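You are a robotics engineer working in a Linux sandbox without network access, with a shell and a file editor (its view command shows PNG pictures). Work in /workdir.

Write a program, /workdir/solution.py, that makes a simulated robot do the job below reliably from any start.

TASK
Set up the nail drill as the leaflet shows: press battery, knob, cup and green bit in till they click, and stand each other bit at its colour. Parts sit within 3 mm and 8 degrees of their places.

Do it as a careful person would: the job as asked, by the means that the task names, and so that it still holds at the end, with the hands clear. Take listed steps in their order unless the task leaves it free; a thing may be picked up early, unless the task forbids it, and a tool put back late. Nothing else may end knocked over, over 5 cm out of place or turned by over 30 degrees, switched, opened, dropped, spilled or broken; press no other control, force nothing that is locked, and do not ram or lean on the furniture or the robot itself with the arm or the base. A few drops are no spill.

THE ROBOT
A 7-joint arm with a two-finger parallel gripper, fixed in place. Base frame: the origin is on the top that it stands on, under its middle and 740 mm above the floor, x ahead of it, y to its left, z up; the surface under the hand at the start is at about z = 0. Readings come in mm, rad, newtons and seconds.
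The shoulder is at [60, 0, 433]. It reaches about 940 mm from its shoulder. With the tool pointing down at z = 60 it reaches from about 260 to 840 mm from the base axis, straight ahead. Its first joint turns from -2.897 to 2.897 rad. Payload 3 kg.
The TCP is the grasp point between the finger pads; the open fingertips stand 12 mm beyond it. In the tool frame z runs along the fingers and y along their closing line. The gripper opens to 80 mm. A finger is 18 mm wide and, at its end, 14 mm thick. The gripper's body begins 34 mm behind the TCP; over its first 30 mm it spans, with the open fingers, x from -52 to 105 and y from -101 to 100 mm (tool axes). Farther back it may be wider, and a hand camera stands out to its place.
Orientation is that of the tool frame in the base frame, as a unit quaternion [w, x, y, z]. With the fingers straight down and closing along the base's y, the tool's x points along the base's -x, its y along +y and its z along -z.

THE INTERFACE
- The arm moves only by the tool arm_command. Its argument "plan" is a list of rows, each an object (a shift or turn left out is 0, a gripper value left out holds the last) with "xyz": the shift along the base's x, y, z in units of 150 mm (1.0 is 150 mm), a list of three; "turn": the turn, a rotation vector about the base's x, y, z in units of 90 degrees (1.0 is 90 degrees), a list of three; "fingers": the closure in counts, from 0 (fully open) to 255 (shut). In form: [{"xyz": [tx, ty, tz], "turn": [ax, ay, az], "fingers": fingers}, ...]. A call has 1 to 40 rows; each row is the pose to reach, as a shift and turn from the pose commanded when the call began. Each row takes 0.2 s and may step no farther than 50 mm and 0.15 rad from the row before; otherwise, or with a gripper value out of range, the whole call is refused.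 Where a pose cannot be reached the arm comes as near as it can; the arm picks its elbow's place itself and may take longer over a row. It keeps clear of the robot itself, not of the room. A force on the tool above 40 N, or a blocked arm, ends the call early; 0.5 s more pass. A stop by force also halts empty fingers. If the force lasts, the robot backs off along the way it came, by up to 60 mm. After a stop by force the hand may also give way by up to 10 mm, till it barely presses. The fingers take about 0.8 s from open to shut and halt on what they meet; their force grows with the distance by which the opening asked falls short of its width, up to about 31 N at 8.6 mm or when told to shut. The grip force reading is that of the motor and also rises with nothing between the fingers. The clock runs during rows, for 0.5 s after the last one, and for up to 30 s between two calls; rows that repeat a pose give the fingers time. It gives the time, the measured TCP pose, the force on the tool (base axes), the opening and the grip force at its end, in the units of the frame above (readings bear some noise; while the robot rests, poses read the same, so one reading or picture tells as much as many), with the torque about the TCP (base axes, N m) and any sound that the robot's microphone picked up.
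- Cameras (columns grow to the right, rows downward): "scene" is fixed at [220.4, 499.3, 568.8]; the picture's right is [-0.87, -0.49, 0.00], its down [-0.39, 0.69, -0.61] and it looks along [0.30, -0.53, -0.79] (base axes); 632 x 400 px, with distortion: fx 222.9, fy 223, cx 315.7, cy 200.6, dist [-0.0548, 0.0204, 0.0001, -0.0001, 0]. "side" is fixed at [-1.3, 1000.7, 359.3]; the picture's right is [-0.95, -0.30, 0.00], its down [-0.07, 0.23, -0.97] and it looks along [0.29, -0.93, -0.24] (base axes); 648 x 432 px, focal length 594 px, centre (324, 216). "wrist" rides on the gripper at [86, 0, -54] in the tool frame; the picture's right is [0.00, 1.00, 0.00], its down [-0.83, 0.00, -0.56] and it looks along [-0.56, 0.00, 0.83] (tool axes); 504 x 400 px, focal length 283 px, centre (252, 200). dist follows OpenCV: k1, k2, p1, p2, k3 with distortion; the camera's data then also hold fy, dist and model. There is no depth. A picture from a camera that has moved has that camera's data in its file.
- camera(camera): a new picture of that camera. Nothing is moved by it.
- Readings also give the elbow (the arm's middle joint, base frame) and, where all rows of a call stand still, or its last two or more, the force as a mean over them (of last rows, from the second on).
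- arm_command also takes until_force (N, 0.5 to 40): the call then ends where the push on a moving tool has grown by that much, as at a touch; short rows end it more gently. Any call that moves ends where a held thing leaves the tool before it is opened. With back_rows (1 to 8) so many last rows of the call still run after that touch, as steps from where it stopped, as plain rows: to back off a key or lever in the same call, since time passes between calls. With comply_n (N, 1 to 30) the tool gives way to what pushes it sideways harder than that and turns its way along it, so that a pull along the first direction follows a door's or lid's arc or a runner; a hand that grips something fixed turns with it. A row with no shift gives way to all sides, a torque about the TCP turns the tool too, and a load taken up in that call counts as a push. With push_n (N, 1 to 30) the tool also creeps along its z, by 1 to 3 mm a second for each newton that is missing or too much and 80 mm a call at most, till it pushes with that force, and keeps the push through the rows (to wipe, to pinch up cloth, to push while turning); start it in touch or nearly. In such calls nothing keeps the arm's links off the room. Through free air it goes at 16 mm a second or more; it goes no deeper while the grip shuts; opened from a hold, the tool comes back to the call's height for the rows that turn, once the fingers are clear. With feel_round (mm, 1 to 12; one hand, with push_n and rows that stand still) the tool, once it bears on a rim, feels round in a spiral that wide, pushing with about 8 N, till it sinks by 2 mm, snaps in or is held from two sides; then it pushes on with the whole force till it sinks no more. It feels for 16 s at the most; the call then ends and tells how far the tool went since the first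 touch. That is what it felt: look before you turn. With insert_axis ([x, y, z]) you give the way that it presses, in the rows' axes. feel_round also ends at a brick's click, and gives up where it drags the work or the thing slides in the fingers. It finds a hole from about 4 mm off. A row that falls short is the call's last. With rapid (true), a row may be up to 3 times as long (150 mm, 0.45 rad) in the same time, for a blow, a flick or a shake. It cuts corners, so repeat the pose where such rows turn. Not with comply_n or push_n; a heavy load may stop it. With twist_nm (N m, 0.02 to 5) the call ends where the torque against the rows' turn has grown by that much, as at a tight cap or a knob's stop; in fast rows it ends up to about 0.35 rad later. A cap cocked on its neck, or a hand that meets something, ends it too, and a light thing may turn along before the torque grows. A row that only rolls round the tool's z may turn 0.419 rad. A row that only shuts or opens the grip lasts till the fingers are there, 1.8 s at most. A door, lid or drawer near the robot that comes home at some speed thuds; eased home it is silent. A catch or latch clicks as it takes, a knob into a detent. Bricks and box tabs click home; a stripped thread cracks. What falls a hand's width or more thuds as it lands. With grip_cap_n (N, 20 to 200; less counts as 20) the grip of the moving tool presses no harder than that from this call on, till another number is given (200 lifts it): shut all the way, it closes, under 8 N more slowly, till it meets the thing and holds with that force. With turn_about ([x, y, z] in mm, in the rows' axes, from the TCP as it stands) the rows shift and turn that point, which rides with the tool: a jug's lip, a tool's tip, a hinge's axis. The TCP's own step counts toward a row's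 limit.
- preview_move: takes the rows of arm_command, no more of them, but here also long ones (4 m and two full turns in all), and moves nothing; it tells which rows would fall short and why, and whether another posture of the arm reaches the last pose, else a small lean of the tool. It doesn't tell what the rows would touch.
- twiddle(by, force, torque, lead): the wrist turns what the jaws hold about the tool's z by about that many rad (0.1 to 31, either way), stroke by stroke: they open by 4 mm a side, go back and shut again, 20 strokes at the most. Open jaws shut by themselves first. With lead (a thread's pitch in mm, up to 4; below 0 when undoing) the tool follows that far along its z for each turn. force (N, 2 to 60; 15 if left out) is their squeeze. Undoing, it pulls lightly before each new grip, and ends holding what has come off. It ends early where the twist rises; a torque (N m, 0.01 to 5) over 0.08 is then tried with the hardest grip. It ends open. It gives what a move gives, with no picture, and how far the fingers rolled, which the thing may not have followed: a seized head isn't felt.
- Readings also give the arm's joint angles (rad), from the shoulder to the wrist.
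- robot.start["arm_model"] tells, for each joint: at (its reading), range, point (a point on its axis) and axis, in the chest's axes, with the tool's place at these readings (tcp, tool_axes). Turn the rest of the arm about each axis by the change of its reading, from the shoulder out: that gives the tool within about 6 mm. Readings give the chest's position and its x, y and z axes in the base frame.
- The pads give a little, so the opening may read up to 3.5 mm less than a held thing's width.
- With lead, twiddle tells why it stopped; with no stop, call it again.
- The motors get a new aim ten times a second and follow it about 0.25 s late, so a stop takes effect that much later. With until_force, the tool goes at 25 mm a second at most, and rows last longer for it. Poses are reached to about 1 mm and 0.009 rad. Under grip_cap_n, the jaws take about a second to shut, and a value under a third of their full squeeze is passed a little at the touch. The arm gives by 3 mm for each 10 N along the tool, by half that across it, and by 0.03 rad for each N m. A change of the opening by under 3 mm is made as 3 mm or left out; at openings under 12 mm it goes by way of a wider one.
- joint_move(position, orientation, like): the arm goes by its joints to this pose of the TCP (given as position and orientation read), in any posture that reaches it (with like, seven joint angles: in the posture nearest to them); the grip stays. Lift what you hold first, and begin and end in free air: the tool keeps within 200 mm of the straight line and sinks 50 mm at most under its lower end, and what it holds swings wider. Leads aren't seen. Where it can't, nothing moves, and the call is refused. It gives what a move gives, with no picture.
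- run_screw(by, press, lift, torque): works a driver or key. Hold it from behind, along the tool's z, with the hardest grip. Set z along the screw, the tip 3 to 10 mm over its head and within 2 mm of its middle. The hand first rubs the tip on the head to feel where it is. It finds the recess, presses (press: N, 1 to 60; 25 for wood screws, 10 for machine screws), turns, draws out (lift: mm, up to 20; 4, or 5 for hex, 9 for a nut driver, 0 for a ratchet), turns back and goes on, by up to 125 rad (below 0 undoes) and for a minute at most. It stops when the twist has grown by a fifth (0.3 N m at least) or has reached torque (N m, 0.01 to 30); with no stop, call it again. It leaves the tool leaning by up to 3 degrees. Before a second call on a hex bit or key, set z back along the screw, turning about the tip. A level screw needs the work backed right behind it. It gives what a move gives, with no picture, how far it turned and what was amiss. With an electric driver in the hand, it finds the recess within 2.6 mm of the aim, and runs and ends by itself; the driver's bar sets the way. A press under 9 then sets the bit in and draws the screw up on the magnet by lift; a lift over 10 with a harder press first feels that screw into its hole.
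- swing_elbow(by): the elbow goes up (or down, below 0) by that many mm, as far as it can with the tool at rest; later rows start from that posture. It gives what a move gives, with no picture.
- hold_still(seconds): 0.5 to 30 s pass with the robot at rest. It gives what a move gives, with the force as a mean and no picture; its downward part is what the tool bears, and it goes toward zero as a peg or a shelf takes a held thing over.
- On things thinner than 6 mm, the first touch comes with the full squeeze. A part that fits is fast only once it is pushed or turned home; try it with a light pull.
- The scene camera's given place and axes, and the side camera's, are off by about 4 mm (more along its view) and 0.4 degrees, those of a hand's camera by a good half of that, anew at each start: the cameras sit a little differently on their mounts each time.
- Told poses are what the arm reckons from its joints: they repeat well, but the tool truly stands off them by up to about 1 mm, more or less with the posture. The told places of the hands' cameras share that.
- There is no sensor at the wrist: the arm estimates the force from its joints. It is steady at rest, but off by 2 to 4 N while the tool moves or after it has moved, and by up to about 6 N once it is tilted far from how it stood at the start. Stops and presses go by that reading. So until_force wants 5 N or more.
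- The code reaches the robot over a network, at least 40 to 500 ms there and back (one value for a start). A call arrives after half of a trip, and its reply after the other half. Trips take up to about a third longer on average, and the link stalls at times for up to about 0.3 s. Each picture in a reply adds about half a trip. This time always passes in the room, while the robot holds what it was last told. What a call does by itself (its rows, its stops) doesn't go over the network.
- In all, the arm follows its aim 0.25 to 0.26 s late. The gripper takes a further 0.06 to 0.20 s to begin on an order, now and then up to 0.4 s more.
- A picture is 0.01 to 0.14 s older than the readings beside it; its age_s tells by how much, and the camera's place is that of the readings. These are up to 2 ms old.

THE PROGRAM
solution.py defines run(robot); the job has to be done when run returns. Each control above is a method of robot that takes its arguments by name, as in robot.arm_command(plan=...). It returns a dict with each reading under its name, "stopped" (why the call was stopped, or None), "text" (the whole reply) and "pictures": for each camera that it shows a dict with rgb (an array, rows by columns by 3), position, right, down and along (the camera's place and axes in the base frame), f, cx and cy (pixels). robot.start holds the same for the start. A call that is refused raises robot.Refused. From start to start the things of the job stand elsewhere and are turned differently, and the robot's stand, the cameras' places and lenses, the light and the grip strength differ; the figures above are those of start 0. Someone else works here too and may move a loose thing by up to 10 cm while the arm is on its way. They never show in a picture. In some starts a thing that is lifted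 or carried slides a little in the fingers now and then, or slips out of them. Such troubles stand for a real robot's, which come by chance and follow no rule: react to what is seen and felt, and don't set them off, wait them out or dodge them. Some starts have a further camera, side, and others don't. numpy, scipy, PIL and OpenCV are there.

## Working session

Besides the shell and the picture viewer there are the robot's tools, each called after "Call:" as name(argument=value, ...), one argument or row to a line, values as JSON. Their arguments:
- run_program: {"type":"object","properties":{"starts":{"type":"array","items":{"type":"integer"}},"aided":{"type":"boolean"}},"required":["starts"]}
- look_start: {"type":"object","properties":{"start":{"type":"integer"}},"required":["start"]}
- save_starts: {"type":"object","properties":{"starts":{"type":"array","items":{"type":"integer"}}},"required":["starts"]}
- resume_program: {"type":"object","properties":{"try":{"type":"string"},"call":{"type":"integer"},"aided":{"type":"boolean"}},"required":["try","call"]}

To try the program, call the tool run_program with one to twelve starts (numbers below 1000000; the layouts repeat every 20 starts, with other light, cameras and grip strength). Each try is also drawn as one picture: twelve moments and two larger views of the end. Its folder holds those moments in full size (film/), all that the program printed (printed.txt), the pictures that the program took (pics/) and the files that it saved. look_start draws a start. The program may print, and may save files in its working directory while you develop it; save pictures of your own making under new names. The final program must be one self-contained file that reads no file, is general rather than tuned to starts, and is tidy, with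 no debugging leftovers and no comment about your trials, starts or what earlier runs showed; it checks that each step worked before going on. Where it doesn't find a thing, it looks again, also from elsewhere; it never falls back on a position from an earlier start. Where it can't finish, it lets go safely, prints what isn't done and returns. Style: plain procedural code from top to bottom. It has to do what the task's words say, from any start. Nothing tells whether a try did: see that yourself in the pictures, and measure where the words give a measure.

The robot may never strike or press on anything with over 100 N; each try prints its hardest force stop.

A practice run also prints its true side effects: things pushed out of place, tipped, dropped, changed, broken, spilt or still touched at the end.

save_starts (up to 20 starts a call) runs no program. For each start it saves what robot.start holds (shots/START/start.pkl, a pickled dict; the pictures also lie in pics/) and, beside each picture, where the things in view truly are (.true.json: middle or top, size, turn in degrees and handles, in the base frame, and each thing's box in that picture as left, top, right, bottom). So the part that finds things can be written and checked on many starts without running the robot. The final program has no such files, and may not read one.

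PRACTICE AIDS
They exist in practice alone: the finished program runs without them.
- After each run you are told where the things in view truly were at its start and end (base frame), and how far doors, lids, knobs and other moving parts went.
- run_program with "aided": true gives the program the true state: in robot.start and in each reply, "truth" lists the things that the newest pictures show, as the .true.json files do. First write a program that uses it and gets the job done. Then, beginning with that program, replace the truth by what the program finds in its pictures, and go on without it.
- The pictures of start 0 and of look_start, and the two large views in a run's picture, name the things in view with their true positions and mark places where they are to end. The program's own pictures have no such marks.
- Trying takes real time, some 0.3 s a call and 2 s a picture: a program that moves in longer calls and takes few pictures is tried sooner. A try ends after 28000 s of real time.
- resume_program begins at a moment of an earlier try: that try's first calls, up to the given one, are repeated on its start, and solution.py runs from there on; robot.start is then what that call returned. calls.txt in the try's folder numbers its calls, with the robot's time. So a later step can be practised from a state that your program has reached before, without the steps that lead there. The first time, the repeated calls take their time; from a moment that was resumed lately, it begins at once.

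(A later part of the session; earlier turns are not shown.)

Call:
run_program(
  starts=[245,228,221,234],
  aided=true,
)

```text
start 245: the program ran to its end; ended at 642 s after 376 calls; force stops 0; side effects: none; picture: runs/017_start245/film.png
truly, at the start (base frame, mm): nail drill dock middle [315.0, 203.0, 26.0], turned -43.0 degrees; drill handpiece middle [340.0, 383.0, 59.0], turned 90.0 degrees; polishing bit middle [320.0, -114.0, 28.0], turned 95.0 degrees; polishing bit middle [194.0, -44.0, 29.0], turned 95.0 degrees; polishing bit middle [352.0, -30.0, 29.0], turned 95.0 degrees; polishing bit middle [273.0, -37.0, 27.0], turned 95.0 degrees; drill battery pack middle [220.0, 453.0, 49.0], turned -70.0 degrees; speed knob middle [245.0, 378.0, 29.0], turned 90.0 degrees; handpiece cup middle [427.0, 398.0, 15.0], turned 76.0 degrees; polishing bit middle [235.0, -120.0, 30.0], turned 95.0 degrees; nail drill parts board middle [280.0, 418.0, 10.0], turned -90.0 degrees
truly, at the end (base frame, mm): nail drill dock middle [315.0, 203.0, 26.0], turned -43.0 degrees; drill handpiece middle [371.0, 181.0, 99.0], turned 133.0 degrees; polishing bit middle [320.0, -114.0, 28.0], turned 95.0 degrees; polishing bit middle [194.0, -44.0, 29.0], turned 95.0 degrees; polishing bit middle [352.0, -30.0, 29.0], turned 95.0 degrees; polishing bit middle [326.0, 144.0, 44.0], turned 14.0 degrees; drill battery pack middle [288.0, 258.0, 44.0], turned -42.0 degrees; speed knob middle [328.0, 218.0, 49.0], turned -87.0 degrees; handpiece cup middle [371.0, 182.0, 50.0], turned 57.0 degrees; polishing bit middle [371.0, 181.0, 163.0], turned 167.0 degrees; nail drill leaflet middle [556.0, 45.0, 133.0], turned -97.0 degrees; nail drill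 parts board middle [277.0, -77.0, 10.0], turned -85.0 degrees; nail drill parts board middle [280.0, 418.0, 10.0], turned -90.0 degrees
Trouble: the arm found no way.
Trouble: there was no place to put the black down.
Trouble: the arm found no way.
Trouble: there was no place to put the black down.
Trouble: the arm found no way.
Trouble: there was no place to put the black down.
Trouble: the arm found no way.
Trouble: the arm found no way.
Trouble: the arm found no way.
Trouble: the arm found no way.
Trouble: the arm found no way.
Trouble: the arm found no way.
Trouble: the arm found no way.
Trouble: the arm found no way.
Trouble: the arm found no way.
Trouble: the arm found no way.
Trouble: the arm found no way.
Trouble: the arm found no way.
Trouble: the arm found no way.
Trouble: the arm found no way.
Trouble: the arm found no way.
Trouble: the arm found no way.
Not done: red, blue, yellow
cpu 221 pictures 88

start 228: the program ran to its end; ended at 1019 s after 521 calls; force stops 0; side effects: none; picture: runs/017_start228/film.png
truly, at the start (base frame, mm): nail drill dock middle [318.0, 162.0, 26.0], turned 87.0 degrees; drill handpiece middle [317.0, 367.0, 59.0], turned 97.0 degrees; polishing bit middle [310.0, -135.0, 28.0], turned 95.0 degrees; polishing bit middle [183.0, -64.0, 29.0], turned 95.0 degrees; polishing bit middle [341.0, -51.0, 29.0], turned 95.0 degrees; polishing bit middle [268.0, 27.0, 4.0], turned 139.0 degrees; drill battery pack middle [190.0, 422.0, 49.0], turned -63.0 degrees; speed knob middle [224.0, 351.0, 29.0], turned 97.0 degrees; handpiece cup middle [304.0, 441.0, 30.0], turned 97.0 degrees; polishing bit middle [224.0, -141.0, 30.0], turned 95.0 degrees; nail drill leaflet middle [569.0, 76.0, 133.0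], turned -91.0 degrees; nail drill parts board middle [266.0, -97.0, 10.0], turned -85.0 degrees
truly, at the end (base frame, mm): nail drill dock middle [318.0, 162.0, 26.0], turned 87.0 degrees; drill handpiece middle [298.0, 219.0, 99.0], turned 82.0 degrees; polishing bit middle [352.0, 112.0, 45.0], turned -116.0 degrees; polishing bit middle [354.0, 144.0, 46.0], turned 43.0 degrees; polishing bit middle [355.0, 176.0, 46.0], turned -94.0 degrees; polishing bit middle [356.0, 208.0, 44.0], turned 3.0 degrees; drill battery pack middle [294.0, 107.0, 43.0], turned -93.0 degrees; speed knob middle [298.0, 163.0, 49.0], turned 103.0 degrees; handpiece cup middle [299.0, 219.0, 50.0], turned 22.0 degrees; polishing bit middle [298.0, 219.0, 163.0], turned -167.0 degrees; nail drill leaflet middle [569.0, 76.0, 133.0], turned -91.0 degrees; nail drill parts board middle [266.0, -97.0, 10.0], turned -85.0 degrees
Trouble: the green slipped out of the fingers.
The nail drill is set up.
cpu 169 pictures 125

start 221: the program ran to its end; ended at 855 s after 423 calls; force stops 0; side effects: none; picture: runs/017_start221/film.png
truly, at the start (base frame, mm): nail drill dock middle [371.0, -43.0, 26.0], turned 145.0 degrees; drill handpiece middle [558.0, 81.0, 59.0], turned 42.0 degrees; polishing bit middle [216.0, -249.0, 28.0], turned 47.0 degrees; polishing bit middle [240.0, -72.0, 7.0], turned 84.0 degrees; polishing bit middle [299.0, -216.0, 29.0], turned 47.0 degrees; polishing bit middle [242.0, -162.0, 27.0], turned 47.0 degrees; drill battery pack middle [531.0, 218.0, 49.0], turned -118.0 degrees; speed knob middle [492.0, 149.0, 29.0], turned 42.0 degrees; handpiece cup middle [611.0, 135.0, 30.0], turned 42.0 degrees; polishing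 bit middle [154.0, -189.0, 30.0], turned 47.0 degrees; nail drill leaflet middle [630.0, -171.0, 133.0], turned -132.0 degrees; nail drill parts board middle [545.0, 150.0, 10.0], turned -138.0 degrees; nail drill parts board middle [214.0, -191.0, 10.0], turned -133.0 degrees
truly, at the end (base frame, mm): nail drill dock middle [311.0, -20.0, 26.0], turned 148.0 degrees; drill handpiece middle [252.0, -10.0, 99.0], turned 143.0 degrees; polishing bit middle [371.0, -16.0, 45.0], turned 82.0 degrees; polishing bit middle [240.0, -72.0, 7.0], turned 84.0 degrees; polishing bit middle [317.0, 19.0, 46.0], turned 157.0 degrees; polishing bit middle [290.0, 35.0, 44.0], turned 49.0 degrees; drill battery pack middle [346.0, -69.0, 43.0], turned 148.0 degrees; speed knob middle [300.0, -37.0, 49.0], turned -21.0 degrees; handpiece cup middle [252.0, -9.0, 50.0], turned 23.0 degrees; polishing bit middle [252.0, -10.0, 163.0], turned 133.0 degrees
Trouble: the dock is not where it was.
Trouble: the hand cannot get at the blue.
Trouble: the hand cannot get at the blue.
Trouble: the hand cannot get at the blue.
Trouble: the arm found no way.
Trouble: the hand cannot get at the blue.
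Trouble: the hand cannot get at the blue.
Not done: blue
cpu 278 pictures 106

start 234: the program ran to its end; ended at 1172 s after 654 calls; force stops 0; side effects: none; picture: runs/017_start234/film.png
truly, at the start (base frame, mm): nail drill dock middle [399.0, 2.0, 26.0], turned 156.0 degrees; drill handpiece middle [544.0, 89.0, 59.0], turned 33.0 degrees; polishing bit middle [186.0, -235.0, 28.0], turned 53.0 degrees; polishing bit middle [231.0, -42.0, 7.0], turned -126.0 degrees; polishing bit middle [265.0, -193.0, 29.0], turned 53.0 degrees; polishing bit middle [241.0, -59.0, 5.0], turned 57.0 degrees; drill battery pack middle [536.0, 228.0, 49.0], turned -127.0 degrees; speed knob middle [487.0, 166.0, 29.0], turned 33.0 degrees; handpiece cup middle [604.0, 134.0, 30.0], turned 33.0 degrees; polishing bit middle [118.0, -183.0, 30.0], turned 53.0 degrees; nail drill leaflet middle [586.0, -168.0, 133.0], turned -133.0 degrees; nail drill parts board middle [178.0, -178.0, 10.0], turned -127.0 degrees
truly, at the end (base frame, mm): nail drill dock middle [398.0, 2.0, 26.0], turned 155.0 degrees; drill handpiece middle [338.0, 6.0, 99.0], turned -123.0 degrees; polishing bit middle [457.0, 15.0, 45.0], turned -3.0 degrees; polishing bit middle [428.0, 28.0, 46.0], turned -25.0 degrees; polishing bit middle [399.0, 41.0, 46.0], turned 65.0 degrees; polishing bit middle [370.0, 55.0, 44.0], turned -15.0 degrees; drill battery pack middle [440.0, -42.0, 44.0], turned 155.0 degrees; speed knob middle [390.0, -16.0, 49.0], turned 120.0 degrees; handpiece cup middle [338.0, 6.0, 50.0], turned -16.0 degrees; polishing bit middle [338.0, 6.0, 163.0], turned 119.0 degrees
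Trouble: the knob is not where it was.
Trouble: the arm found no way.
Trouble: there was no place to put the red down.
Trouble: the arm found no way.
Trouble: there was no place to put the red down.
Trouble: the arm found no way.
Trouble: the hand cannot get at the blue.
Trouble: the hand cannot get at the blue.
The nail drill is set up.
cpu 410 pictures 149
```

```bash
cd /workdir; ls; wc -l src/*.py; cat dev/build.sh dev/lg.sh; cat src/a_head.py src/b_arm.py
```

```text
__pycache__
dev
out
pics
runs
shots
solution.py
src
start0
   72 src/a_head.py
  168 src/b_arm.py
  110 src/c_parts.py
  135 src/d_move.py
  221 src/e_see.py
  196 src/f_find.py
  185 src/g_look.py
  153 src/h_plan.py
  271 src/i_job.py
 1511 total
#!/bin/bash
cd /workdir
if [ "$1" = final ]; then cat src/*.py > solution.py; else cat src/*.py dev/x_debug.py > solution.py; fi
python -m py_compile solution.py && wc -l solution.py
#!/bin/bash
# lg.sh START [from-pattern]
d=$(ls -d /workdir/runs/*_start$1 | tail -1)
sed -e 's/stopped: stopped in row \([0-9]*\): the force on the tool changed by as much as was asked; the commanded pose now lies on the row.s line, as far along as the tool got/TOUCH r\1/' -e 's/ heard: None//' -e 's/arm_command //' -e 's/ cpu[0-3] / /' -e 's/  */ /g' -e 's/\[ /[/g' $d/log.txt | grep -v "plan_to_seat .* True$" | awk "/${2:-.}/{f=1} f" | cut -c1-190
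"""Set up the nail drill: battery, knob, cup, handpiece, green bit, then the other bits.

Lengths are in mm. A pose is a pair (position, rotation matrix) in the base frame.
"""
import cv2
import numpy as np
from scipy.spatial import ConvexHull
from scipy.spatial.transform import Rotation

X, Y, Z = np.eye(3)

# What the program knows at the moment: the robot, its last readings and the things found.
state = {}
things = {}
dice = np.random.default_rng(0)


class Failed(Exception):
    """A step did not work."""


# ---------------------------------------------------------------- geometry

def unit(v):
    v = np.asarray(v, float)
    return v / (np.linalg.norm(v, axis=-1, keepdims=True) + 1e-12)


def turn(vector):
    return Rotation.from_rotvec(vector).as_matrix()


def turn_between(start, end):
    return Rotation.from_matrix(end @ start.T).as_rotvec()


def heading(angle):
    return np.stack([np.cos(angle), np.sin(angle), 0 * angle], -1)


def frame(z, x=X):
    """The rotation with this z axis whose x axis is nearest to x."""
    z = unit(z)
    if abs(unit(x) @ z) > 0.9999:
        x = np.roll(z, 1)
    x = unit(x - z * (x @ z))
    return np.stack([x, np.cross(z, x), z], 1)


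def angle_between(a, b):
    return np.degrees(np.arccos(np.clip(unit(a) @ unit(b), -1, 1)))


def compose(a, b):
    return a[0] + a[1] @ b[0], a[1] @ b[1]


def inverse(pose):
    return -pose[1].T @ pose[0], pose[1].T


def apply(pose, points):
    return np.asarray(points, float) @ pose[1].T + pose[0]


def shifted(pose, shift):
    return pose[0] + shift, pose[1]


def grid(*axes):
    return np.stack(np.meshgrid(*axes, indexing='ij'), -1).reshape(-1, len(axes))


# ---------------------------------------------------------------- the arm and its room

SHOULDER = np.array([60.0, 0, 433])
JOINT_AXES = (2, 1, 2, 1, 2, 1, 2)
JOINT_STEPS = np.array([[0, 0, 0], [0, 0, 0], [0, 0, 316], [82.5, 0, 0], [-82.5, 0, 384],
                        [0, 0, 0], [-88, 0, 207]])
JOINT_LOW = np.array([-2.86, -1.72, -2.86, 0.11, -2.86, -0.57, -3.64])
JOINT_HIGH = np.array([2.86, 1.72, 2.86, 3.03, 2.86, 3.12, 2.07])
# Balls (x, y, z, radius) that cover the links, in the frame of the joint that carries them.
LINK_BALLS = {
    2: [(0, 0, -80, 65), (82, 45, 0, 65)],
    3: [(0, -45, 0, 65), (-80, 0, 90, 65)],
    4: [(0, 0, -220, 65), (0, 50, -165, 52), (0, 80, -115, 42), (0, 85, -65, 45), (0, 65, 0, 62)],
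    5: [(0, 0, 0, 56), (-45, 0, 0, 56), (-88, 0, -40, 52), (-88, 0, 5, 52), (-88, 0, 45, 50)]}
CAMERA = (np.array([86.0, 0, -54]), frame([-0.5614, 0, 0.8275], Y))
TIP = 12.0


def block(pose, size, rounded=False):
    """An obstacle: a box, or a cylinder along its z."""
    return pose[0], pose[1], np.asarray(size, float) / 2, rounded


def upright(x, y, z, yaw=0.0):
    return np.array([x, y, z], float), turn(Z * yaw)


TABLE = block(upright(0, 0, -500), (4000, 4000, 1000))
LOW_AIR = block(upright(0, 0, -440), (4000, 4000, 1000))
# The robot's plate and its pole, then its pedestal and its fixed links.
STAND = [block(upright(-25, 42, 85), (346, 346, 30)), block(upright(-165, 165, 600), (90, 90, 1000), True),
         block(upright(0, 0, 35), (280, 280, 70), True), block(upright(0, 0, 160), (200, 190, 120)),
         block(upright(60, 0, 300), (160, 160, 400), True), block(upright(60, 0, 433), (250, 250, 130), True)]


def shell(low, high, step):
    """Points on the faces of a box."""
    points = grid(*[np.linspace(a, b, int(np.ceil((b - a) / step)) + 1) for a, b in zip(low, high)])
    return points[((points == low) | (points == high)).any(1)]


FINGER_POINTS = np.vstack([shell((-9, 0, -5), (9, 14, TIP), 6)] + [grid([-10, 0, 10], [y - 10, y], [z])
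                                                                   for y, z in ((18, -11), (23, -17), (27, -23), (27, -29))])
BODY_POINTS = np.vstack([
    shell((-20, -100, -70), (20, 100, -34), 15), shell((-31, -103, -128), (31, 103, -85), 30),
    shell((-52, -17, -80), (-28, 17, -46), 18), grid([-50, -25], [-90, -60], [-135, -105]),
    np.linspace((35, 0, -82), (80, 0, -60), 5), apply(CAMERA, shell((-17, -11, -26), (17, 11, 0), 14))])


def finger_points(opening):
    finger = FINGER_POINTS + Y * opening / 2
    return np.vstack([finger, finger * (1, -1, 1)])


def distance_to(obstacle, points):
    centre, rotation, half, rounded = obstacle
    local = abs((points - centre) @ rotation)
    if rounded:
        local, half = np.stack([np.hypot(local[..., 0], local[..., 1]), local[..., 2]], -1), half[1:]
    local = local - half
    return np.sqrt((np.maximum(local, 0) ** 2).sum(-1)) + np.minimum(local.max(-1), 0)


def clearance(points, margins, obstacles):
    """For each set of points (sets by points by 3), the least spare distance to the obstacles, 40 at most."""
    spare = np.full(len(points), 40.0)
    middle = (points.max(1) + points.min(1)) / 2
    reach = np.linalg.norm(points.max(1) - middle, axis=1) + np.max(margins) + 40
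    for obstacle in obstacles:
        near = np.flatnonzero((spare > -3) & (distance_to(obstacle, middle) < reach))
        if len(near):
            spare[near] = np.minimum(spare[near], (distance_to(obstacle, points[near]) - margins).min(1))
    return spare


def spin(axis, angles):
    """Rotations about the y (1) or z (2) axis."""
    i, j = (axis + 1) % 3, (axis + 2) % 3
    rotation = np.zeros(np.shape(angles) + (3, 3))
    rotation[..., axis, axis] = 1
    rotation[..., i, i] = rotation[..., j, j] = np.cos(angles)
    rotation[..., j, i] = np.sin(angles)
    rotation[..., i, j] = -np.sin(angles)
    return rotation


def link_frames(joints):
    """The frames of the seven joints for many postures; the last one is the tool's."""
    position, rotation, frames = np.tile(SHOULDER, (len(joints), 1)), np.eye(3), []
    for k in range(7):
        position = position + rotation @ JOINT_STEPS[k]
        rotation = rotation @ spin(JOINT_AXES[k], joints[:, k])
        frames.append((position, rotation))
    return frames


def carried(frames, points):
    return frames[0][:, None] + np.asarray(points, float) @ frames[1].transpose(0, 2, 1)


def hand_clearance(poses, opening, obstacles):
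    return np.minimum(clearance(carried(poses, finger_points(opening)), 0.8, obstacles),
                      clearance(carried(poses, BODY_POINTS), 4, obstacles))


def arm_clearance(joints, obstacles):
    frames = link_frames(joints)
    obstacles = [each for each in obstacles if not any(each is own for own in STAND[2:])]
    spare = np.full(len(joints), 40.0)
    for link, balls in LINK_BALLS.items():
        balls = np.array(balls, float)
        spare = np.minimum(spare, clearance(carried(frames[link], balls[:, :3]), balls[:, 3] + 8, obstacles))
    return spare


def postures(pose, rolls=np.arange(-3.6, 2.05, 0.04)):
    """All postures that reach a pose, for these angles of the last joint."""
    hand = pose[1] @ spin(2, -rolls)
    span = pose[0] - hand @ JOINT_STEPS[6] - SHOULDER
    upper, lower = np.hypot(82.5, 316), np.hypot(82.5, 384)
    with np.errstate(invalid='ignore'):
        elbow = np.arccos(((span ** 2).sum(1) - upper ** 2 - lower ** 2) / (2 * upper * lower))
        elbow += np.arctan2(82.5, 316) + np.arctan2(82.5, 384)
        forearm = spin(1, -elbow) @ np.array([82.5, 0, 316]) + JOINT_STEPS[4]
        seen = np.einsum('nij,ni->nj', hand, span)
        spread = np.arccos(forearm[:, 2] / np.hypot(seen[:, 0], seen[:, 2]))
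    found = []
    for side in (1, -1):
        wrist = (np.arctan2(-seen[:, 0], seen[:, 2]) + side * spread + 1) % (2 * np.pi) - 1
        local = np.einsum('nij,nj->ni', spin(1, wrist), seen) * np.sign(forearm[:, :1])
        twist = np.arctan2(-local[:, 1], local[:, 0])
        top = hand @ spin(1, -wrist) @ spin(2, -twist) @ spin(1, -elbow)
        for lean in (1, -1):
            found.append(np.stack([np.arctan2(lean * top[:, 1, 2], lean * top[:, 0, 2]),
                                   lean * np.arccos(np.clip(top[:, 2, 2], -1, 1)),
                                   np.arctan2(lean * top[:, 2, 1], -lean * top[:, 2, 0]),
                                   elbow, twist, wrist, rolls], 1))
    found = np.vstack(found)
    return found[((found > JOINT_LOW) & (found < JOINT_HIGH)).all(1)]


def limit_room(joints):
    return np.minimum(joints - JOINT_LOW, JOINT_HIGH - joints).min(-1)


def strain(joints):
    """How awkward postures are: near the joints' limits, or with the arm twisted."""
    room = np.minimum(joints - JOINT_LOW, JOINT_HIGH - joints)
    return ((np.maximum(0.3 - room, 0) / 0.15) ** 2).sum(-1) + 0.5 * joints[..., 2] ** 2 + 0.15 * joints[..., 4] ** 2


def follow(joints, pose):
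    """The posture that the arm comes to on a straight way to a pose, or None where it cannot."""
    joints = np.array(joints, float)
    for _ in range(40):
        frames = link_frames(joints[None])
        position, rotation = frames[6][0][0], frames[6][1][0]
        error = np.r_[(pose[0] - position) / 300, turn_between(rotation, pose[1])]
        if np.linalg.norm(error) < 1e-3:
            return joints
        axes = np.array([r[0][:, k] for (_, r), k in zip(frames, JOINT_AXES)])
        arms = position - np.array([p[0] for p, _ in frames])
        room = np.clip(np.minimum(joints - JOINT_LOW, JOINT_HIGH - joints) / 0.2, 0.02, 1)
        jacobian = np.hstack([np.cross(axes, arms) / 300, axes]).T * room
        step = room * (jacobian.T @ np.linalg.solve(jacobian @ jacobian.T + 1e-5 * np.eye(6), error))
        joints = np.clip(joints + step * min(1, 0.15 / abs(step).max()), JOINT_LOW + 0.01, JOINT_HIGH - 0.01)
    return None
```

```bash
cd /workdir; cat src/c_parts.py src/d_move.py
```

```text
# ---------------------------------------------------------------- the things and their shapes

def piece(colour, points):
    """A convex piece of a thing: its colour, its corners, the planes that bound it and a ball that holds it."""
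    hull = ConvexHull(points)
    middle = (hull.min_bound + hull.max_bound) / 2
    return dict(colour=colour, corners=hull.points[hull.vertices], planes=np.unique(hull.equations.round(4), axis=0),
                middle=middle, radius=np.linalg.norm(hull.points - middle, axis=1).max())


def lathe(colour, *outline, at=(0, 0)):
    """A round piece from its outline of (z, radius) pairs."""
    circle = heading(np.linspace(0, 2 * np.pi, 32, endpoint=False))
    return piece(colour, np.vstack([circle * radius + (*at, z) for z, radius in outline]))


def slab(colour, length, width, low, high, corner, at=(0, 0)):
    """A box with rounded upright edges."""
    arcs = heading(np.linspace(0, 2 * np.pi, 24, endpoint=False) + np.pi / 24)
    rim = arcs * corner + np.sign(arcs) * (length / 2 - corner, width / 2 - corner, 0)
    return piece(colour, np.vstack([rim + (*at, low), rim + (*at, high)]))


def bit(colour, *head):
    return [lathe(colour, *head), lathe('metal', (0, 1.1), (0.6, 1.55), (26, 1.55))]


RINGS = {'yellow': (-48, -36), 'blue': (-16, -36), 'red': (16, -36), 'black': (48, -36)}
LEAFLET_UP = np.array([0.5, 0, 0.866])
BOARD = [slab('wood', 170, 240, -20, 0, 5)]

# The first piece of a part is the one it is known by. A part's origin is at the end that goes in, its z runs
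# to the other end. The origin of the dock and of a board is in its top, the leaflet's in its lower edge.
SHAPES = {
    'dock': [slab('white', 170, 110, -38, -0.2, 12.5), lathe('pink', (0, 15.5), (0.1, 15.5), at=(56, 22))]
    + [lathe(colour, (0, 8.85), (0.1, 8.85), at=at) for colour, at in RINGS.items()],
    'leaflet': [piece('white', grid([0, 3], [-210, 210], [0, 305]) @ np.array([X, Y, LEAFLET_UP]))],
    'first board': BOARD,
    'second board': BOARD,
    'battery': [slab('black', 34.6, 20.6, 0.3, 57.4, 1)]
    + [piece('pink', grid([-16, 16], [10.3 * side, 10.4 * side], [48.5, 54.5])) for side in (1, -1)],
    'knob': [lathe('grey', (18.1, 13.2), (18.2, 13.2)), lathe('metal', (15.7, 14.9), (18.1, 13.2)),
             lathe('metal', (0, 14.9), (15.7, 14.9))],
    'cup': [lathe('pink', (12.3, 14.8), (43.8, 14.8)), lathe('pink', (0, 4.2), (1, 5), (12.3, 5)),
            lathe('hollow', (43.8, 10.5), (43.9, 10.5))],
    'handpiece': [lathe('orange', (0, 9), (1, 10), (61.4, 10)), lathe('black', (61.4, 10), (68, 8.5)),
                  lathe('black', (68, 8.5), (93.3, 7.5)), lathe('metal', (93.3, 7.5), (109.7, 5.8))],
    'green': bit('green', (26, 4.9), (38, 4.9), (44, 3.7), (49, 1.2)),
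    'black': bit('black', (26, 2.7), (30, 5.6), (35, 6.4), (41, 5.1), (44, 2)),
    'red': bit('red', (26, 3.45), (43.5, 5.2), (47, 2.9)),
    'blue': bit('blue', (26, 6), (30, 6), (48, 2.5)),
    'yellow': bit('yellow', (26, 4.95), (45.6, 4.95))}

# In the leaflet's order. grip: the height on the part to hold it at; seat: where its origin belongs on the dock
# (on the handpiece, for the green bit); depth: how far it goes in there; sunk: how far it goes into a board;
# play: how far beside its way in it may come down and still find it.
PARTS = {
    'battery': dict(grip=48, seat=(-56, 22, -26), depth=26, sunk=0, play=1.5, clicks=True),
    'knob': dict(grip=11, seat=(0, 20, 0), depth=11, sunk=0, play=1.2, clicks=True),
    'cup': dict(grip=33, seat=(56, 22, -12), depth=12, sunk=12, play=1.5, clicks=True),
    'handpiece': dict(grip=80, seat=(56, 22, 4), depth=28, sunk=16, play=1.5, clicks=False),
    'green': dict(grip=36, seat=(0, 0, 94), depth=16, sunk=15, play=1.2, clicks=True),
    'black': dict(grip=35.5, seat=(*RINGS['black'], -18), depth=18, sunk=15, play=2, clicks=False),
    'red': dict(grip=41, seat=(*RINGS['red'], -18), depth=18, sunk=15, play=2, clicks=False),
    'blue': dict(grip=33, seat=(*RINGS['blue'], -18), depth=18, sunk=15, play=2, clicks=False),
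    'yellow': dict(grip=37, seat=(*RINGS['yellow'], -18), depth=18, sunk=15, play=2, clicks=False)}


def corners_of(name):
    return np.vstack([each['corners'] for each in SHAPES[name]])


def size_of(name):
    return np.ptp(corners_of(name), axis=0)


def middle_of(name, pose):
    corners = corners_of(name)
    return apply(pose, (corners.min(0) + corners.max(0)) / 2)


def base_of(name):
    return 'handpiece' if name == 'green' else 'dock'


def seat_of(name):
    return compose(things[base_of(name)], upright(*PARTS[name]['seat']))


def blocks_of(name, pose):
    """The obstacles that a thing makes."""
    if name == 'leaflet':
        return [block(compose(pose, (LEAFLET_UP * 152 + (87, 0, -50), frame(LEAFLET_UP))), (204, 424, 310))]
    blocks = []
    for each in SHAPES[name]:
        size = np.ptp(each['corners'], axis=0)
        if size.min() > 1:
            rounded = name in PARTS and name != 'battery'
            blocks.append(block((apply(pose, each['middle']), pose[1]), np.maximum(size, (5, 5, 0)), rounded))
    if name == 'dock':
        blocks.append(block(compose(pose, upright(0, 20, 5.5)), (6, 6, 11), True))
    return blocks


def obstacles(*but):
    """All that the hand has to keep clear of."""
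    blocks = [each for name, pose in things.items() if name not in but for each in blocks_of(name, pose)]
    return [TABLE] + STAND + state['walls'] + blocks


# ---------------------------------------------------------------- moving

def tool():
    w, x, y, z = state['reading']['orientation']
    return np.array(state['reading']['position'], float), Rotation.from_quat([x, y, z, w]).as_matrix()


def joints():
    return np.array(state['reading']['joint angles'], float)


def gap():
    return state['reading']['finger_gap']


def tool_at(posture):
    position, rotation = link_frames(posture[None])[6]
    return position[0], rotation[0]


def note(reply, aim):
    """Keeps a move's readings and the pose that the arm is now told to hold; true if the move ran to its end."""
    state['reading'] = reply
    state['heard'] += str(reply.get('heard') or '')
    state['aim'] = tool() if reply['stopped'] else aim
    if state['held'] and gap() < 2:
        name, state['held'] = state['held'], None
        raise Failed(f'the {name} slipped out of the fingers')
    return not reply['stopped']


def glide(pose, step=10.0, **options):
    """Moves the tool straight to a pose, by this many mm a row."""
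    position, rotation = state['aim']
    shift, twist = pose[0] - position, turn_between(rotation, pose[1])
    count = min(int(max(np.linalg.norm(shift) / step, np.linalg.norm(twist) / 0.1)) + 1, 40)
    rows = [{'xyz': (shift * share / 150).tolist(), 'turn': (twist * share / (np.pi / 2)).tolist()}
            for share in np.linspace(0, 1, count + 1)[1:]]
    return note(state['robot'].arm_command(plan=rows, **options), pose)


def feel_to(pose, step=5.0, force=8):
    """Moves the tool straight to a pose, with care; it has to arrive."""
    glide(pose, step, until_force=force)
    if np.linalg.norm(tool()[0] - pose[0]) > 2.5:
        raise Failed('the hand was held up on its way')


def backed(pose, distance):
    return shifted(pose, -pose[1][:, 2] * distance)


def set_fingers(opening):
    closure = int(np.clip(255 * (1 - opening / 80), 0, 255))
    note(state['robot'].arm_command(plan=[{'fingers': closure}] * 3), state['aim'])


def spare_room(postures_, blocks):
    """For each posture, how far the arm, the hand and what it holds stay from the obstacles."""
    poses = link_frames(postures_)[6]
    spare = np.minimum(hand_clearance(poses, gap(), blocks), arm_clearance(postures_, blocks))
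    if state['held']:
        half = size_of(state['held']) * (0.5, 0.5, 1)
        points = apply(state['hold'], shell(-half * (1, 1, 0), half, 12))
        spare = np.minimum(spare, clearance(carried(poses, points), 0, blocks))
    return spare


def easy_postures(pose):
    """The postures for a pose that keep well off the joints' limits."""
    found = postures(pose)
    return found[limit_room(found) > 0.1]


def raised(posture, rise):
    """A posture like this one with the hand higher up, and farther out where it must be."""
    pose = tool_at(posture)
    outward = unit((pose[0] - SHOULDER) * (1, 1, 0))
    found = np.vstack([easy_postures(shifted(pose, rise * (Z + share * outward))) for share in (0, 0.4, 0.8)])
    if not len(found):
        return posture
    return found[np.argmin(((found - posture) ** 2).sum(1) + 0.05 * strain(found))]


def ways(start, goal):
    """Lists of postures that lead from one to another, the plainest first."""
    yield [goal]
    for rise in (30, 60, 100, 160, 240):
        first, last = raised(start, rise), raised(goal, rise)
        yield from ([last, goal], [first, goal], [first, last, goal])
    for _ in range(150):
        first, last = raised(start, dice.uniform(0, 250)), raised(goal, dice.uniform(0, 250))
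        middle = first + (last - first) * dice.uniform(0.2, 0.8)
        middle += (np.array([middle[0] + middle[2], -0.3, 0, 2.5, 0, 1, middle[6]]) - middle) * dice.uniform()
        yield [first, np.clip(middle + dice.normal(0, 0.2, 7), JOINT_LOW + 0.2, JOINT_HIGH - 0.2), last, goal]


def between(start, end, step):
    return np.linspace(start, end, int(abs(end - start).max() / step) + 2)[1:]


def travel(goal):
    """Takes the arm to a posture by a clear way; false if it finds none."""
    blocks = obstacles()
    for _ in range(3):
        start = joints()
        spares = spare_room(np.array([start, goal]), blocks)
        for way in ways(start, goal):
            path = np.vstack([between(a, b, 0.04) for a, b in zip([start] + way, way)])
            tips = link_frames(path)[6][0]
            needed, lowest = 20, 110
            for end, spare in zip((tool()[0], tips[-1]), spares):
                needed = np.minimum(needed, spare - 2 + 0.1 * np.linalg.norm(tips - end, axis=1))
                lowest = np.minimum(lowest, end[2] - 5 + np.linalg.norm((tips - end)[:, :2], axis=1))
            if (tips[:, 2] > lowest).all() and all((spare_room(path[k::4], blocks) > needed[k::4]).all()
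                                                   for k in range(min(4, len(path)))):
                break
        else:
            return False
        if all(swing(posture) for a, b in zip([start] + way, way) for posture in between(a, b, 1.5)):
            return True
    return False


def swing(posture, halvings=3):
    """Moves straight by the joints; a move that is refused is made in halves."""
    pose = tool_at(posture)
    x, y, z, w = Rotation.from_matrix(pose[1]).as_quat()
    try:
        reply = state['robot'].joint_move(position=pose[0].tolist(), orientation=[w, x, y, z], like=posture.tolist())
    except state['robot'].Refused:
        return halvings > 0 and swing((joints() + posture) / 2, halvings - 1) and swing(posture, halvings - 1)
    return note(reply, pose)
```

```bash
cd /workdir; cat src/g_look.py src/h_plan.py
```

```text
# ---------------------------------------------------------------- looking about

def camera_pose(eye, along, down):
    """The tool's pose that has its camera at a place, looking one way."""
    return compose((eye, frame(along, np.cross(down, along))), inverse(CAMERA))


def overview(azimuth, radius=215, height=490, lean=0.33):
    """A picture from high above the mat, in a list that is empty if the arm cannot get there."""
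    outward = heading(np.radians(azimuth))
    eye = SHOULDER * (1, 1, 0) + radius * outward + height * Z
    found = easy_postures(camera_pose(eye, lean * outward - Z, outward))
    return [snapshot()] if len(found) and travel(found[strain(found).argmin()]) else []


def first_survey():
    """Pictures of the whole mat. They also tell the colours' balance and where walls may be."""
    views = [view for azimuth in state['azimuths'] for view in overview(azimuth)]
    if not views:
        raise Failed('the arm could not rise to look about')
    balance_colours(views)
    for farther in ((-55, -90, -125), (85, 120)):
        for azimuth in farther:
            state['mat'] = mat_edges(views)
            if inside_mat(SHOULDER + 430 * heading(np.radians(azimuth))) < 0:
                break
            views += overview(azimuth)
            state['azimuths'].append(azimuth)
    state['mat'] = mat_edges(views)
    state['walls'] = walls_round_mat()
    return views


def survey():
    """Pictures of the whole mat, from other places each time."""
    if not state['walls']:
        return first_survey()
    return [view for azimuth in sorted(state['azimuths']) for view in
            overview(azimuth + dice.uniform(-12, 12), dice.uniform(190, 290), dice.uniform(440, 500), dice.uniform(0.1, 0.35))]


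def views_of(point, distance, count, *but):
    """Pictures of a place from different sides, past all but these things."""
    views, blocks, screens = [], obstacles() + [LOW_AIR], obstacles(*but)
    for _ in range(count):
        choices = []
        for _ in range(250):
            sides, farther = heading(dice.uniform(0, 2 * np.pi, 2)), dice.uniform() ** 2
            along = unit(sides[0] * dice.uniform(0.2, 1) - Z)
            eye = point - along * distance * (1 + farther)
            found = easy_postures(camera_pose(eye, along, sides[1]))
            if len(found) and clearance(np.linspace(point - 25 * along, eye, 20)[None], 6, screens)[0] > 0:
                alike = sum(max(0, 1 - angle_between(along, eye_of(view)[1][:, 2]) / 50) for view in views)
                costs = strain(found) + 0.1 * ((found - joints()) ** 2).sum(1) + 6 * alike + 4 * farther
                choices.append((costs.min(), found[costs.argmin()]))
        for _, posture in sorted(choices, key=lambda each: each[0]):
            if spare_room(posture[None], blocks)[0] > 20 and travel(posture):
                views.append(snapshot())
                break
    if not views:
        raise Failed('the camera could not get near')
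    return views


def is_gone(name, views):
    """Whether views show that a thing is no longer where it was."""
    rows = fit(name, things[name], views, (3, 3, 1.5, 2, 2, 2), (10, 6, 3, 2))[1]
    return len(rows) > 25 and support(rows).mean() < 0.15


def lose(name):
    things.pop(name)
    state['seated'] = [each for each in state['seated'] if each != name]
    state['lost'] = True
    raise Failed(f'the {name} is not where it was')


def look():
    """A picture that has to agree with what is known of the things in it."""
    view = snapshot()
    for name in things:
        if name not in state['seated'] and state['alarms'].count(name) < 3 and is_gone(name, [view]):
            state['alarms'].append(name)
            lose(name)
    return view


def refine(name, views):
    """Improves the pose of a thing from views near by."""
    leeway, pivot = (2, 2, 1, 2, 2, 2), None
    if name in MARKS:
        leeway = 4, 4, 1, 0.01, 0.01, 2
    elif name in state['seated']:
        leeway, pivot = (0.4, 0.4, 0.5, 1.5, 1.5, 1), np.zeros(3)
    elif name in ('battery', 'knob') and things[name][1][2, 2] > 0.995:
        leeway = 2, 2, 1, 0.2, 0.2, 2
    pose, rows = fit(name, things[name], views, leeway, pivot=pivot)
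    if len(rows) < 12 or support(rows).mean() < 0.2:
        lose(name)
    return pose


def settled(name, pose, views):
    """A part's pose put at the very height where it rests."""
    heights = floating(name, pose)
    height = heights[abs(heights).argmin()]
    if abs(height) > 4:
        return pose
    if pose[1][2, 2] < 0.985:
        return fit(name, shifted(pose, -Z * height), views, (2, 2, 0.3, 3, 3, 3))[0]
    middle, rotation = SHAPES[name][0]['middle'], frame(Z, pose[1][:, 0])
    pose = apply(pose, middle) - middle, rotation
    heights = floating(name, pose)
    lean = 2 if name in RINGS else 0.3
    return fit(name, shifted(pose, -Z * heights[abs(heights).argmin()]), views, (2, 2, 0.2, lean, lean, 3))[0]


def inspect(name, guess):
    """Looks closely at where a part seems to be; true if it is found there or near by."""
    for _ in range(2):
        things[name] = guess
        views = views_of(middle_of(name, guess), 130 + 0.6 * size_of(name)[2], 2, name)
        found = search_part(name, views, 2, [guess])
        if found and found[0][0] > 18:
            things[name] = settled(name, found[0][1], views)
            if not any(is_gone(name, [view]) for view in views):
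                return True
        found = search_part(name, views[-1:], 2)
        if not found or found[0][0] < 12:
            break
        guess = found[0][1]
    del things[name]
    return False


def move_with_dock():
    for name in PARTS:
        if name in state['seated'] and base_of(name) in things:
            things[name] = seat_of(name)


def measure_dock():
    """Measures the dock and what sits on it from near by. The first time, this also tells how the camera sits."""
    views = views_of(things['dock'][0], 190, 2 if state['calibrated'] else 6, 'dock', *state['seated'])
    if not state['calibrated']:
        calibrate(views)
    things['dock'] = refine('dock', views)
    if any(is_gone('dock', [view]) for view in views):
        lose('dock')
    state['calibrated'] = True
    move_with_dock()
    for name in state['seated']:
        if is_gone(name, views):
            lose(name)


def take_stock():
    """Finds all things whose places are not known, or no longer right."""
    views = survey()
    gone = [name for name in things if is_gone(name, views)]
    for name in set(gone) - set(state['seated']):
        del things[name]
    moved = [name for name in MARKS if name not in things]
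    for name in moved:
        things[name] = search_large(name, views)
    move_with_dock()
    guesses = {}
    for name in ('handpiece', 'cup', 'battery', 'knob', 'green', 'red', 'blue', 'yellow', 'black'):
        if name not in things and name != state['held']:
            guesses[name] = [pose for _, pose in search_part(name, views)]
            things.update({name: pose for pose in guesses[name][:1]})
    try:
        if 'dock' in moved or set(gone) & set(state['seated']):
            measure_dock()
        for name in set(moved) - {'dock'}:
            things[name] = fit(name, things[name], views, (5, 5, 0.2, 0.01, 0.01, 2))[0]
        for name in list(guesses):
            any(inspect(name, guess) for guess in guesses[name][:3])
            del guesses[name]
    finally:
        for name in guesses:
            things.pop(name, None)
    state['lost'] = False


# ---------------------------------------------------------------- choosing grasps

PAD = 4 * Z
STAND_OFF = 60
HOVER = 22
AWKWARD = 12


def square_holds(name):
    """Ways to hold a part between the pads (its pose in the tool's frame), each with what speaks against it."""
    found = []
    for slant in np.arange(-150, 151, 7.5):
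        axis = turn(Y * np.radians(slant)) @ -Z
        hides_tip = -72 < slant < -35
        for roll in (0, np.pi / 2) if name == 'battery' else (0,):
            hold = PAD - axis * PARTS[name]['grip'], frame(axis, np.cross(Y, axis)) @ turn(Z * roll)
            found.append((abs(slant) / 20 + max(-slant, 0) / 40 + 4 * hides_tip + roll, hold))
    return found


def rough_holds(name, pose):
    """Ways to hold a part that only serve to move it: also askew in the fingers, or off their middle."""
    found = [(0, hold) for _, hold in square_holds(name)]
    for _ in range(0 if name == 'battery' else 600):
        tilt, (along, aside) = dice.uniform(-1, 1), dice.uniform(-1, 1, 2) * (6, 1.5)
        rotation = turn(Z * dice.uniform(0, 2 * np.pi)) @ frame(-Z) @ turn(Y * tilt)
        hand = apply(pose, Z * (PARTS[name]['grip'] + along)) - rotation @ (PAD + Y * aside), rotation
        hold = compose(inverse(hand), (pose[0], frame(pose[1][:, 2], Z)))
        if abs(hold[1][1, 2]) < 0.72:
            found.append((0.5 + 6 * hold[1][1, 2] ** 2 + abs(along) / 5 + abs(aside), hold))
    return found


def width_in(name, hold):
    """How wide a part is between the pads, a thin shank aside."""
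    corners = corners_of(name)
    return np.ptp(apply(hold, corners[np.hypot(corners[:, 0], corners[:, 1]) > 1.8])[:, 1])


def stances(name, pose, hold, opening, taking):
    """The tool's poses that have a part in this hold, raised a little where the fingers would meet the ground."""
    if name == 'battery':
        rotations = pose[1] @ spin(2, np.array([0, np.pi])) @ hold[1].T
    else:
        rotations = frame(pose[1][:, 2], Z) @ spin(2, np.arange(24) * np.pi / 12) @ hold[1].T
    positions = pose[0] - rotations @ hold[0]
    tips = carried((positions, rotations), finger_points(opening))
    rises = np.maximum(ground_under(tips) + 1.2 - tips[..., 2], 0).max(1)
    in_pad = apply(hold, Z * PARTS[name]['grip']) - PAD - rotations[:, 2] * rises[:, None]
    good = abs(in_pad).max(1) < 6.5 if taking else rises < 5
    return (positions + np.outer(rises, Z))[good], rotations[good]


def route(poses, blocks):
    """A posture for the first pose from which the arm goes straight on through the others: (cost, posture)."""
    found = easy_postures(poses[0])
    if not len(found):
        return np.inf, None
    costs = strain(found) + 0.1 * np.maximum(20 - arm_clearance(found, blocks), 0)
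    best = np.inf, None
    for _ in range(3):
        if costs.min() > best[0]:
            break
        path = [found[costs.argmin()]]
        for pose in poses[1:]:
            path.append(None if path[-1] is None else follow(path[-1], pose))
        if path[-1] is not None and limit_room(np.array(path)).min() > 0.03:
            spare = arm_clearance(np.array(path), blocks).min()
            if spare > 0:
                cost = strain(np.array(path)).max() + 0.1 * max(20 - spare, 0)
                best = min(best, (cost, path[0]), key=lambda each: each[0])
        costs[abs(found - path[0]).max(1) < 0.4] = np.inf
    return best


def lift_for(name, pose):
    """How far a part has to rise before it is free."""
    return 8 + max(0, -floating(name, pose)[1])


def best_stance(name, pose, hold, rise, taking, limit=np.inf):
    """How the hand best takes a part at a pose, or leaves it there; None if there is no way under the limit's cost.

    The empty hand comes or goes along its fingers. The part goes straight up, or comes straight down, by rise.
    """
    blocks, best = obstacles(name), None
    way = [(STAND_OFF, 0), (0, 0), (0, rise), (40, rise)] if taking else [(0, rise), (0, 0), (STAND_OFF, 0)]
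    steps = np.vstack([(0, 0)] + [np.linspace(a, b, 4) for a, b in zip(way, way[1:])])
    for play, handicap in ((14, 0), (9, 1.5), (6, 3)):
        opening = width_in(name, hold) + play
        if handicap > limit or opening > 78:
            continue
        positions, rotations = stances(name, pose, hold, opening, taking)
        spares = np.full(len(positions), 40.0)
        for back, up in steps:
            free = spares > 0
            if free.any():
                poses = positions[free] - rotations[free, :, 2] * back + Z * up, rotations[free]
                spares[free] = np.minimum(spares[free], hand_clearance(poses, opening, blocks))
        ranked = []
        for stance, spare in zip(zip(positions, rotations), spares):
            crowding = handicap + 0.4 * max(10 - spare, 0) + state['shyness'] * dice.uniform()
            found = postures(stance) if spare > 0 and crowding < limit else []
            if len(found):
                ranked.append((crowding + strain(found).min(), crowding, stance))
        for least, crowding, stance in sorted(ranked, key=lambda each: each[0]):
            if least < limit - 0.3:
                cost, posture = route([backed(shifted(stance, Z * up), back) for back, up in way], blocks)
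                if cost + crowding < limit:
                    limit = cost + crowding
                    best = dict(cost=limit, stance=stance, posture=posture, opening=opening)
    return best


def plan_pick(name, pose, holds, goals, rise):
    """How best to take a part from a pose so that it can be left at one of some others; None if there is no way."""
    best, limit = None, np.inf
    for cost, hold in sorted(holds, key=lambda each: each[0]):
        if cost > limit - 0.3 or apply(hold, corners_of(name))[:, 2].min() < -29:
            continue
        taking = best_stance(name, pose, hold, lift_for(name, pose), True, limit - cost)
        for goal in goals if taking else []:
            spent = cost + taking['cost']
            leaving = best_stance(name, goal, compose(inverse(taking['stance']), pose), rise, False, limit - spent)
            if leaving:
                limit = spent + leaving['cost']
                best = dict(taking, cost=limit, goal=goal)
    return best


def plan_to_seat(name, pose):
    return plan_pick(name, pose, square_holds(name), [seat_of(name)], PARTS[name]['depth'] + HOVER)


def free_places(name, count):
    """Poses for a part to rest in on the open mat."""
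    spots_ = SHOULDER * (1, 1, 0) + heading(dice.uniform(-2, 2, 800)) * dice.uniform(330, 600, (800, 1))
    room = np.min([distance_to(each, spots_ + 20 * Z) for each in obstacles(name) if each is not TABLE], 0)
    room = np.minimum(room, inside_mat(spots_))
    for index, spot in enumerate(spots_[np.argsort(-np.minimum(room, 140), kind='stable')[:count]]):
        level = turn(Z * dice.uniform(-1.7, 1.7)) @ unit((SHOULDER - spot) * (1, 1, 0))
        rotation = frame(Z, level) if name in ('battery', 'knob') and index % 2 == 0 else frame(level, np.cross(Z, level))
        pose = spot - rotation @ SHAPES[name][0]['middle'], rotation
        yield shifted(pose, -Z * floating(name, pose)[1])


def plan_to_open(name):
    """How to take a part to a place on the open mat from which it can be taken to its seat; None if there is no way."""
    places = [(plan_to_seat(name, pose), pose) for pose in free_places(name, 10)]
    places = sorted([each for each in places if each[0]], key=lambda each: each[0]['cost'])
    return plan_pick(name, things[name], rough_holds(name, things[name]), [pose for _, pose in places[:4]], HOVER)
```

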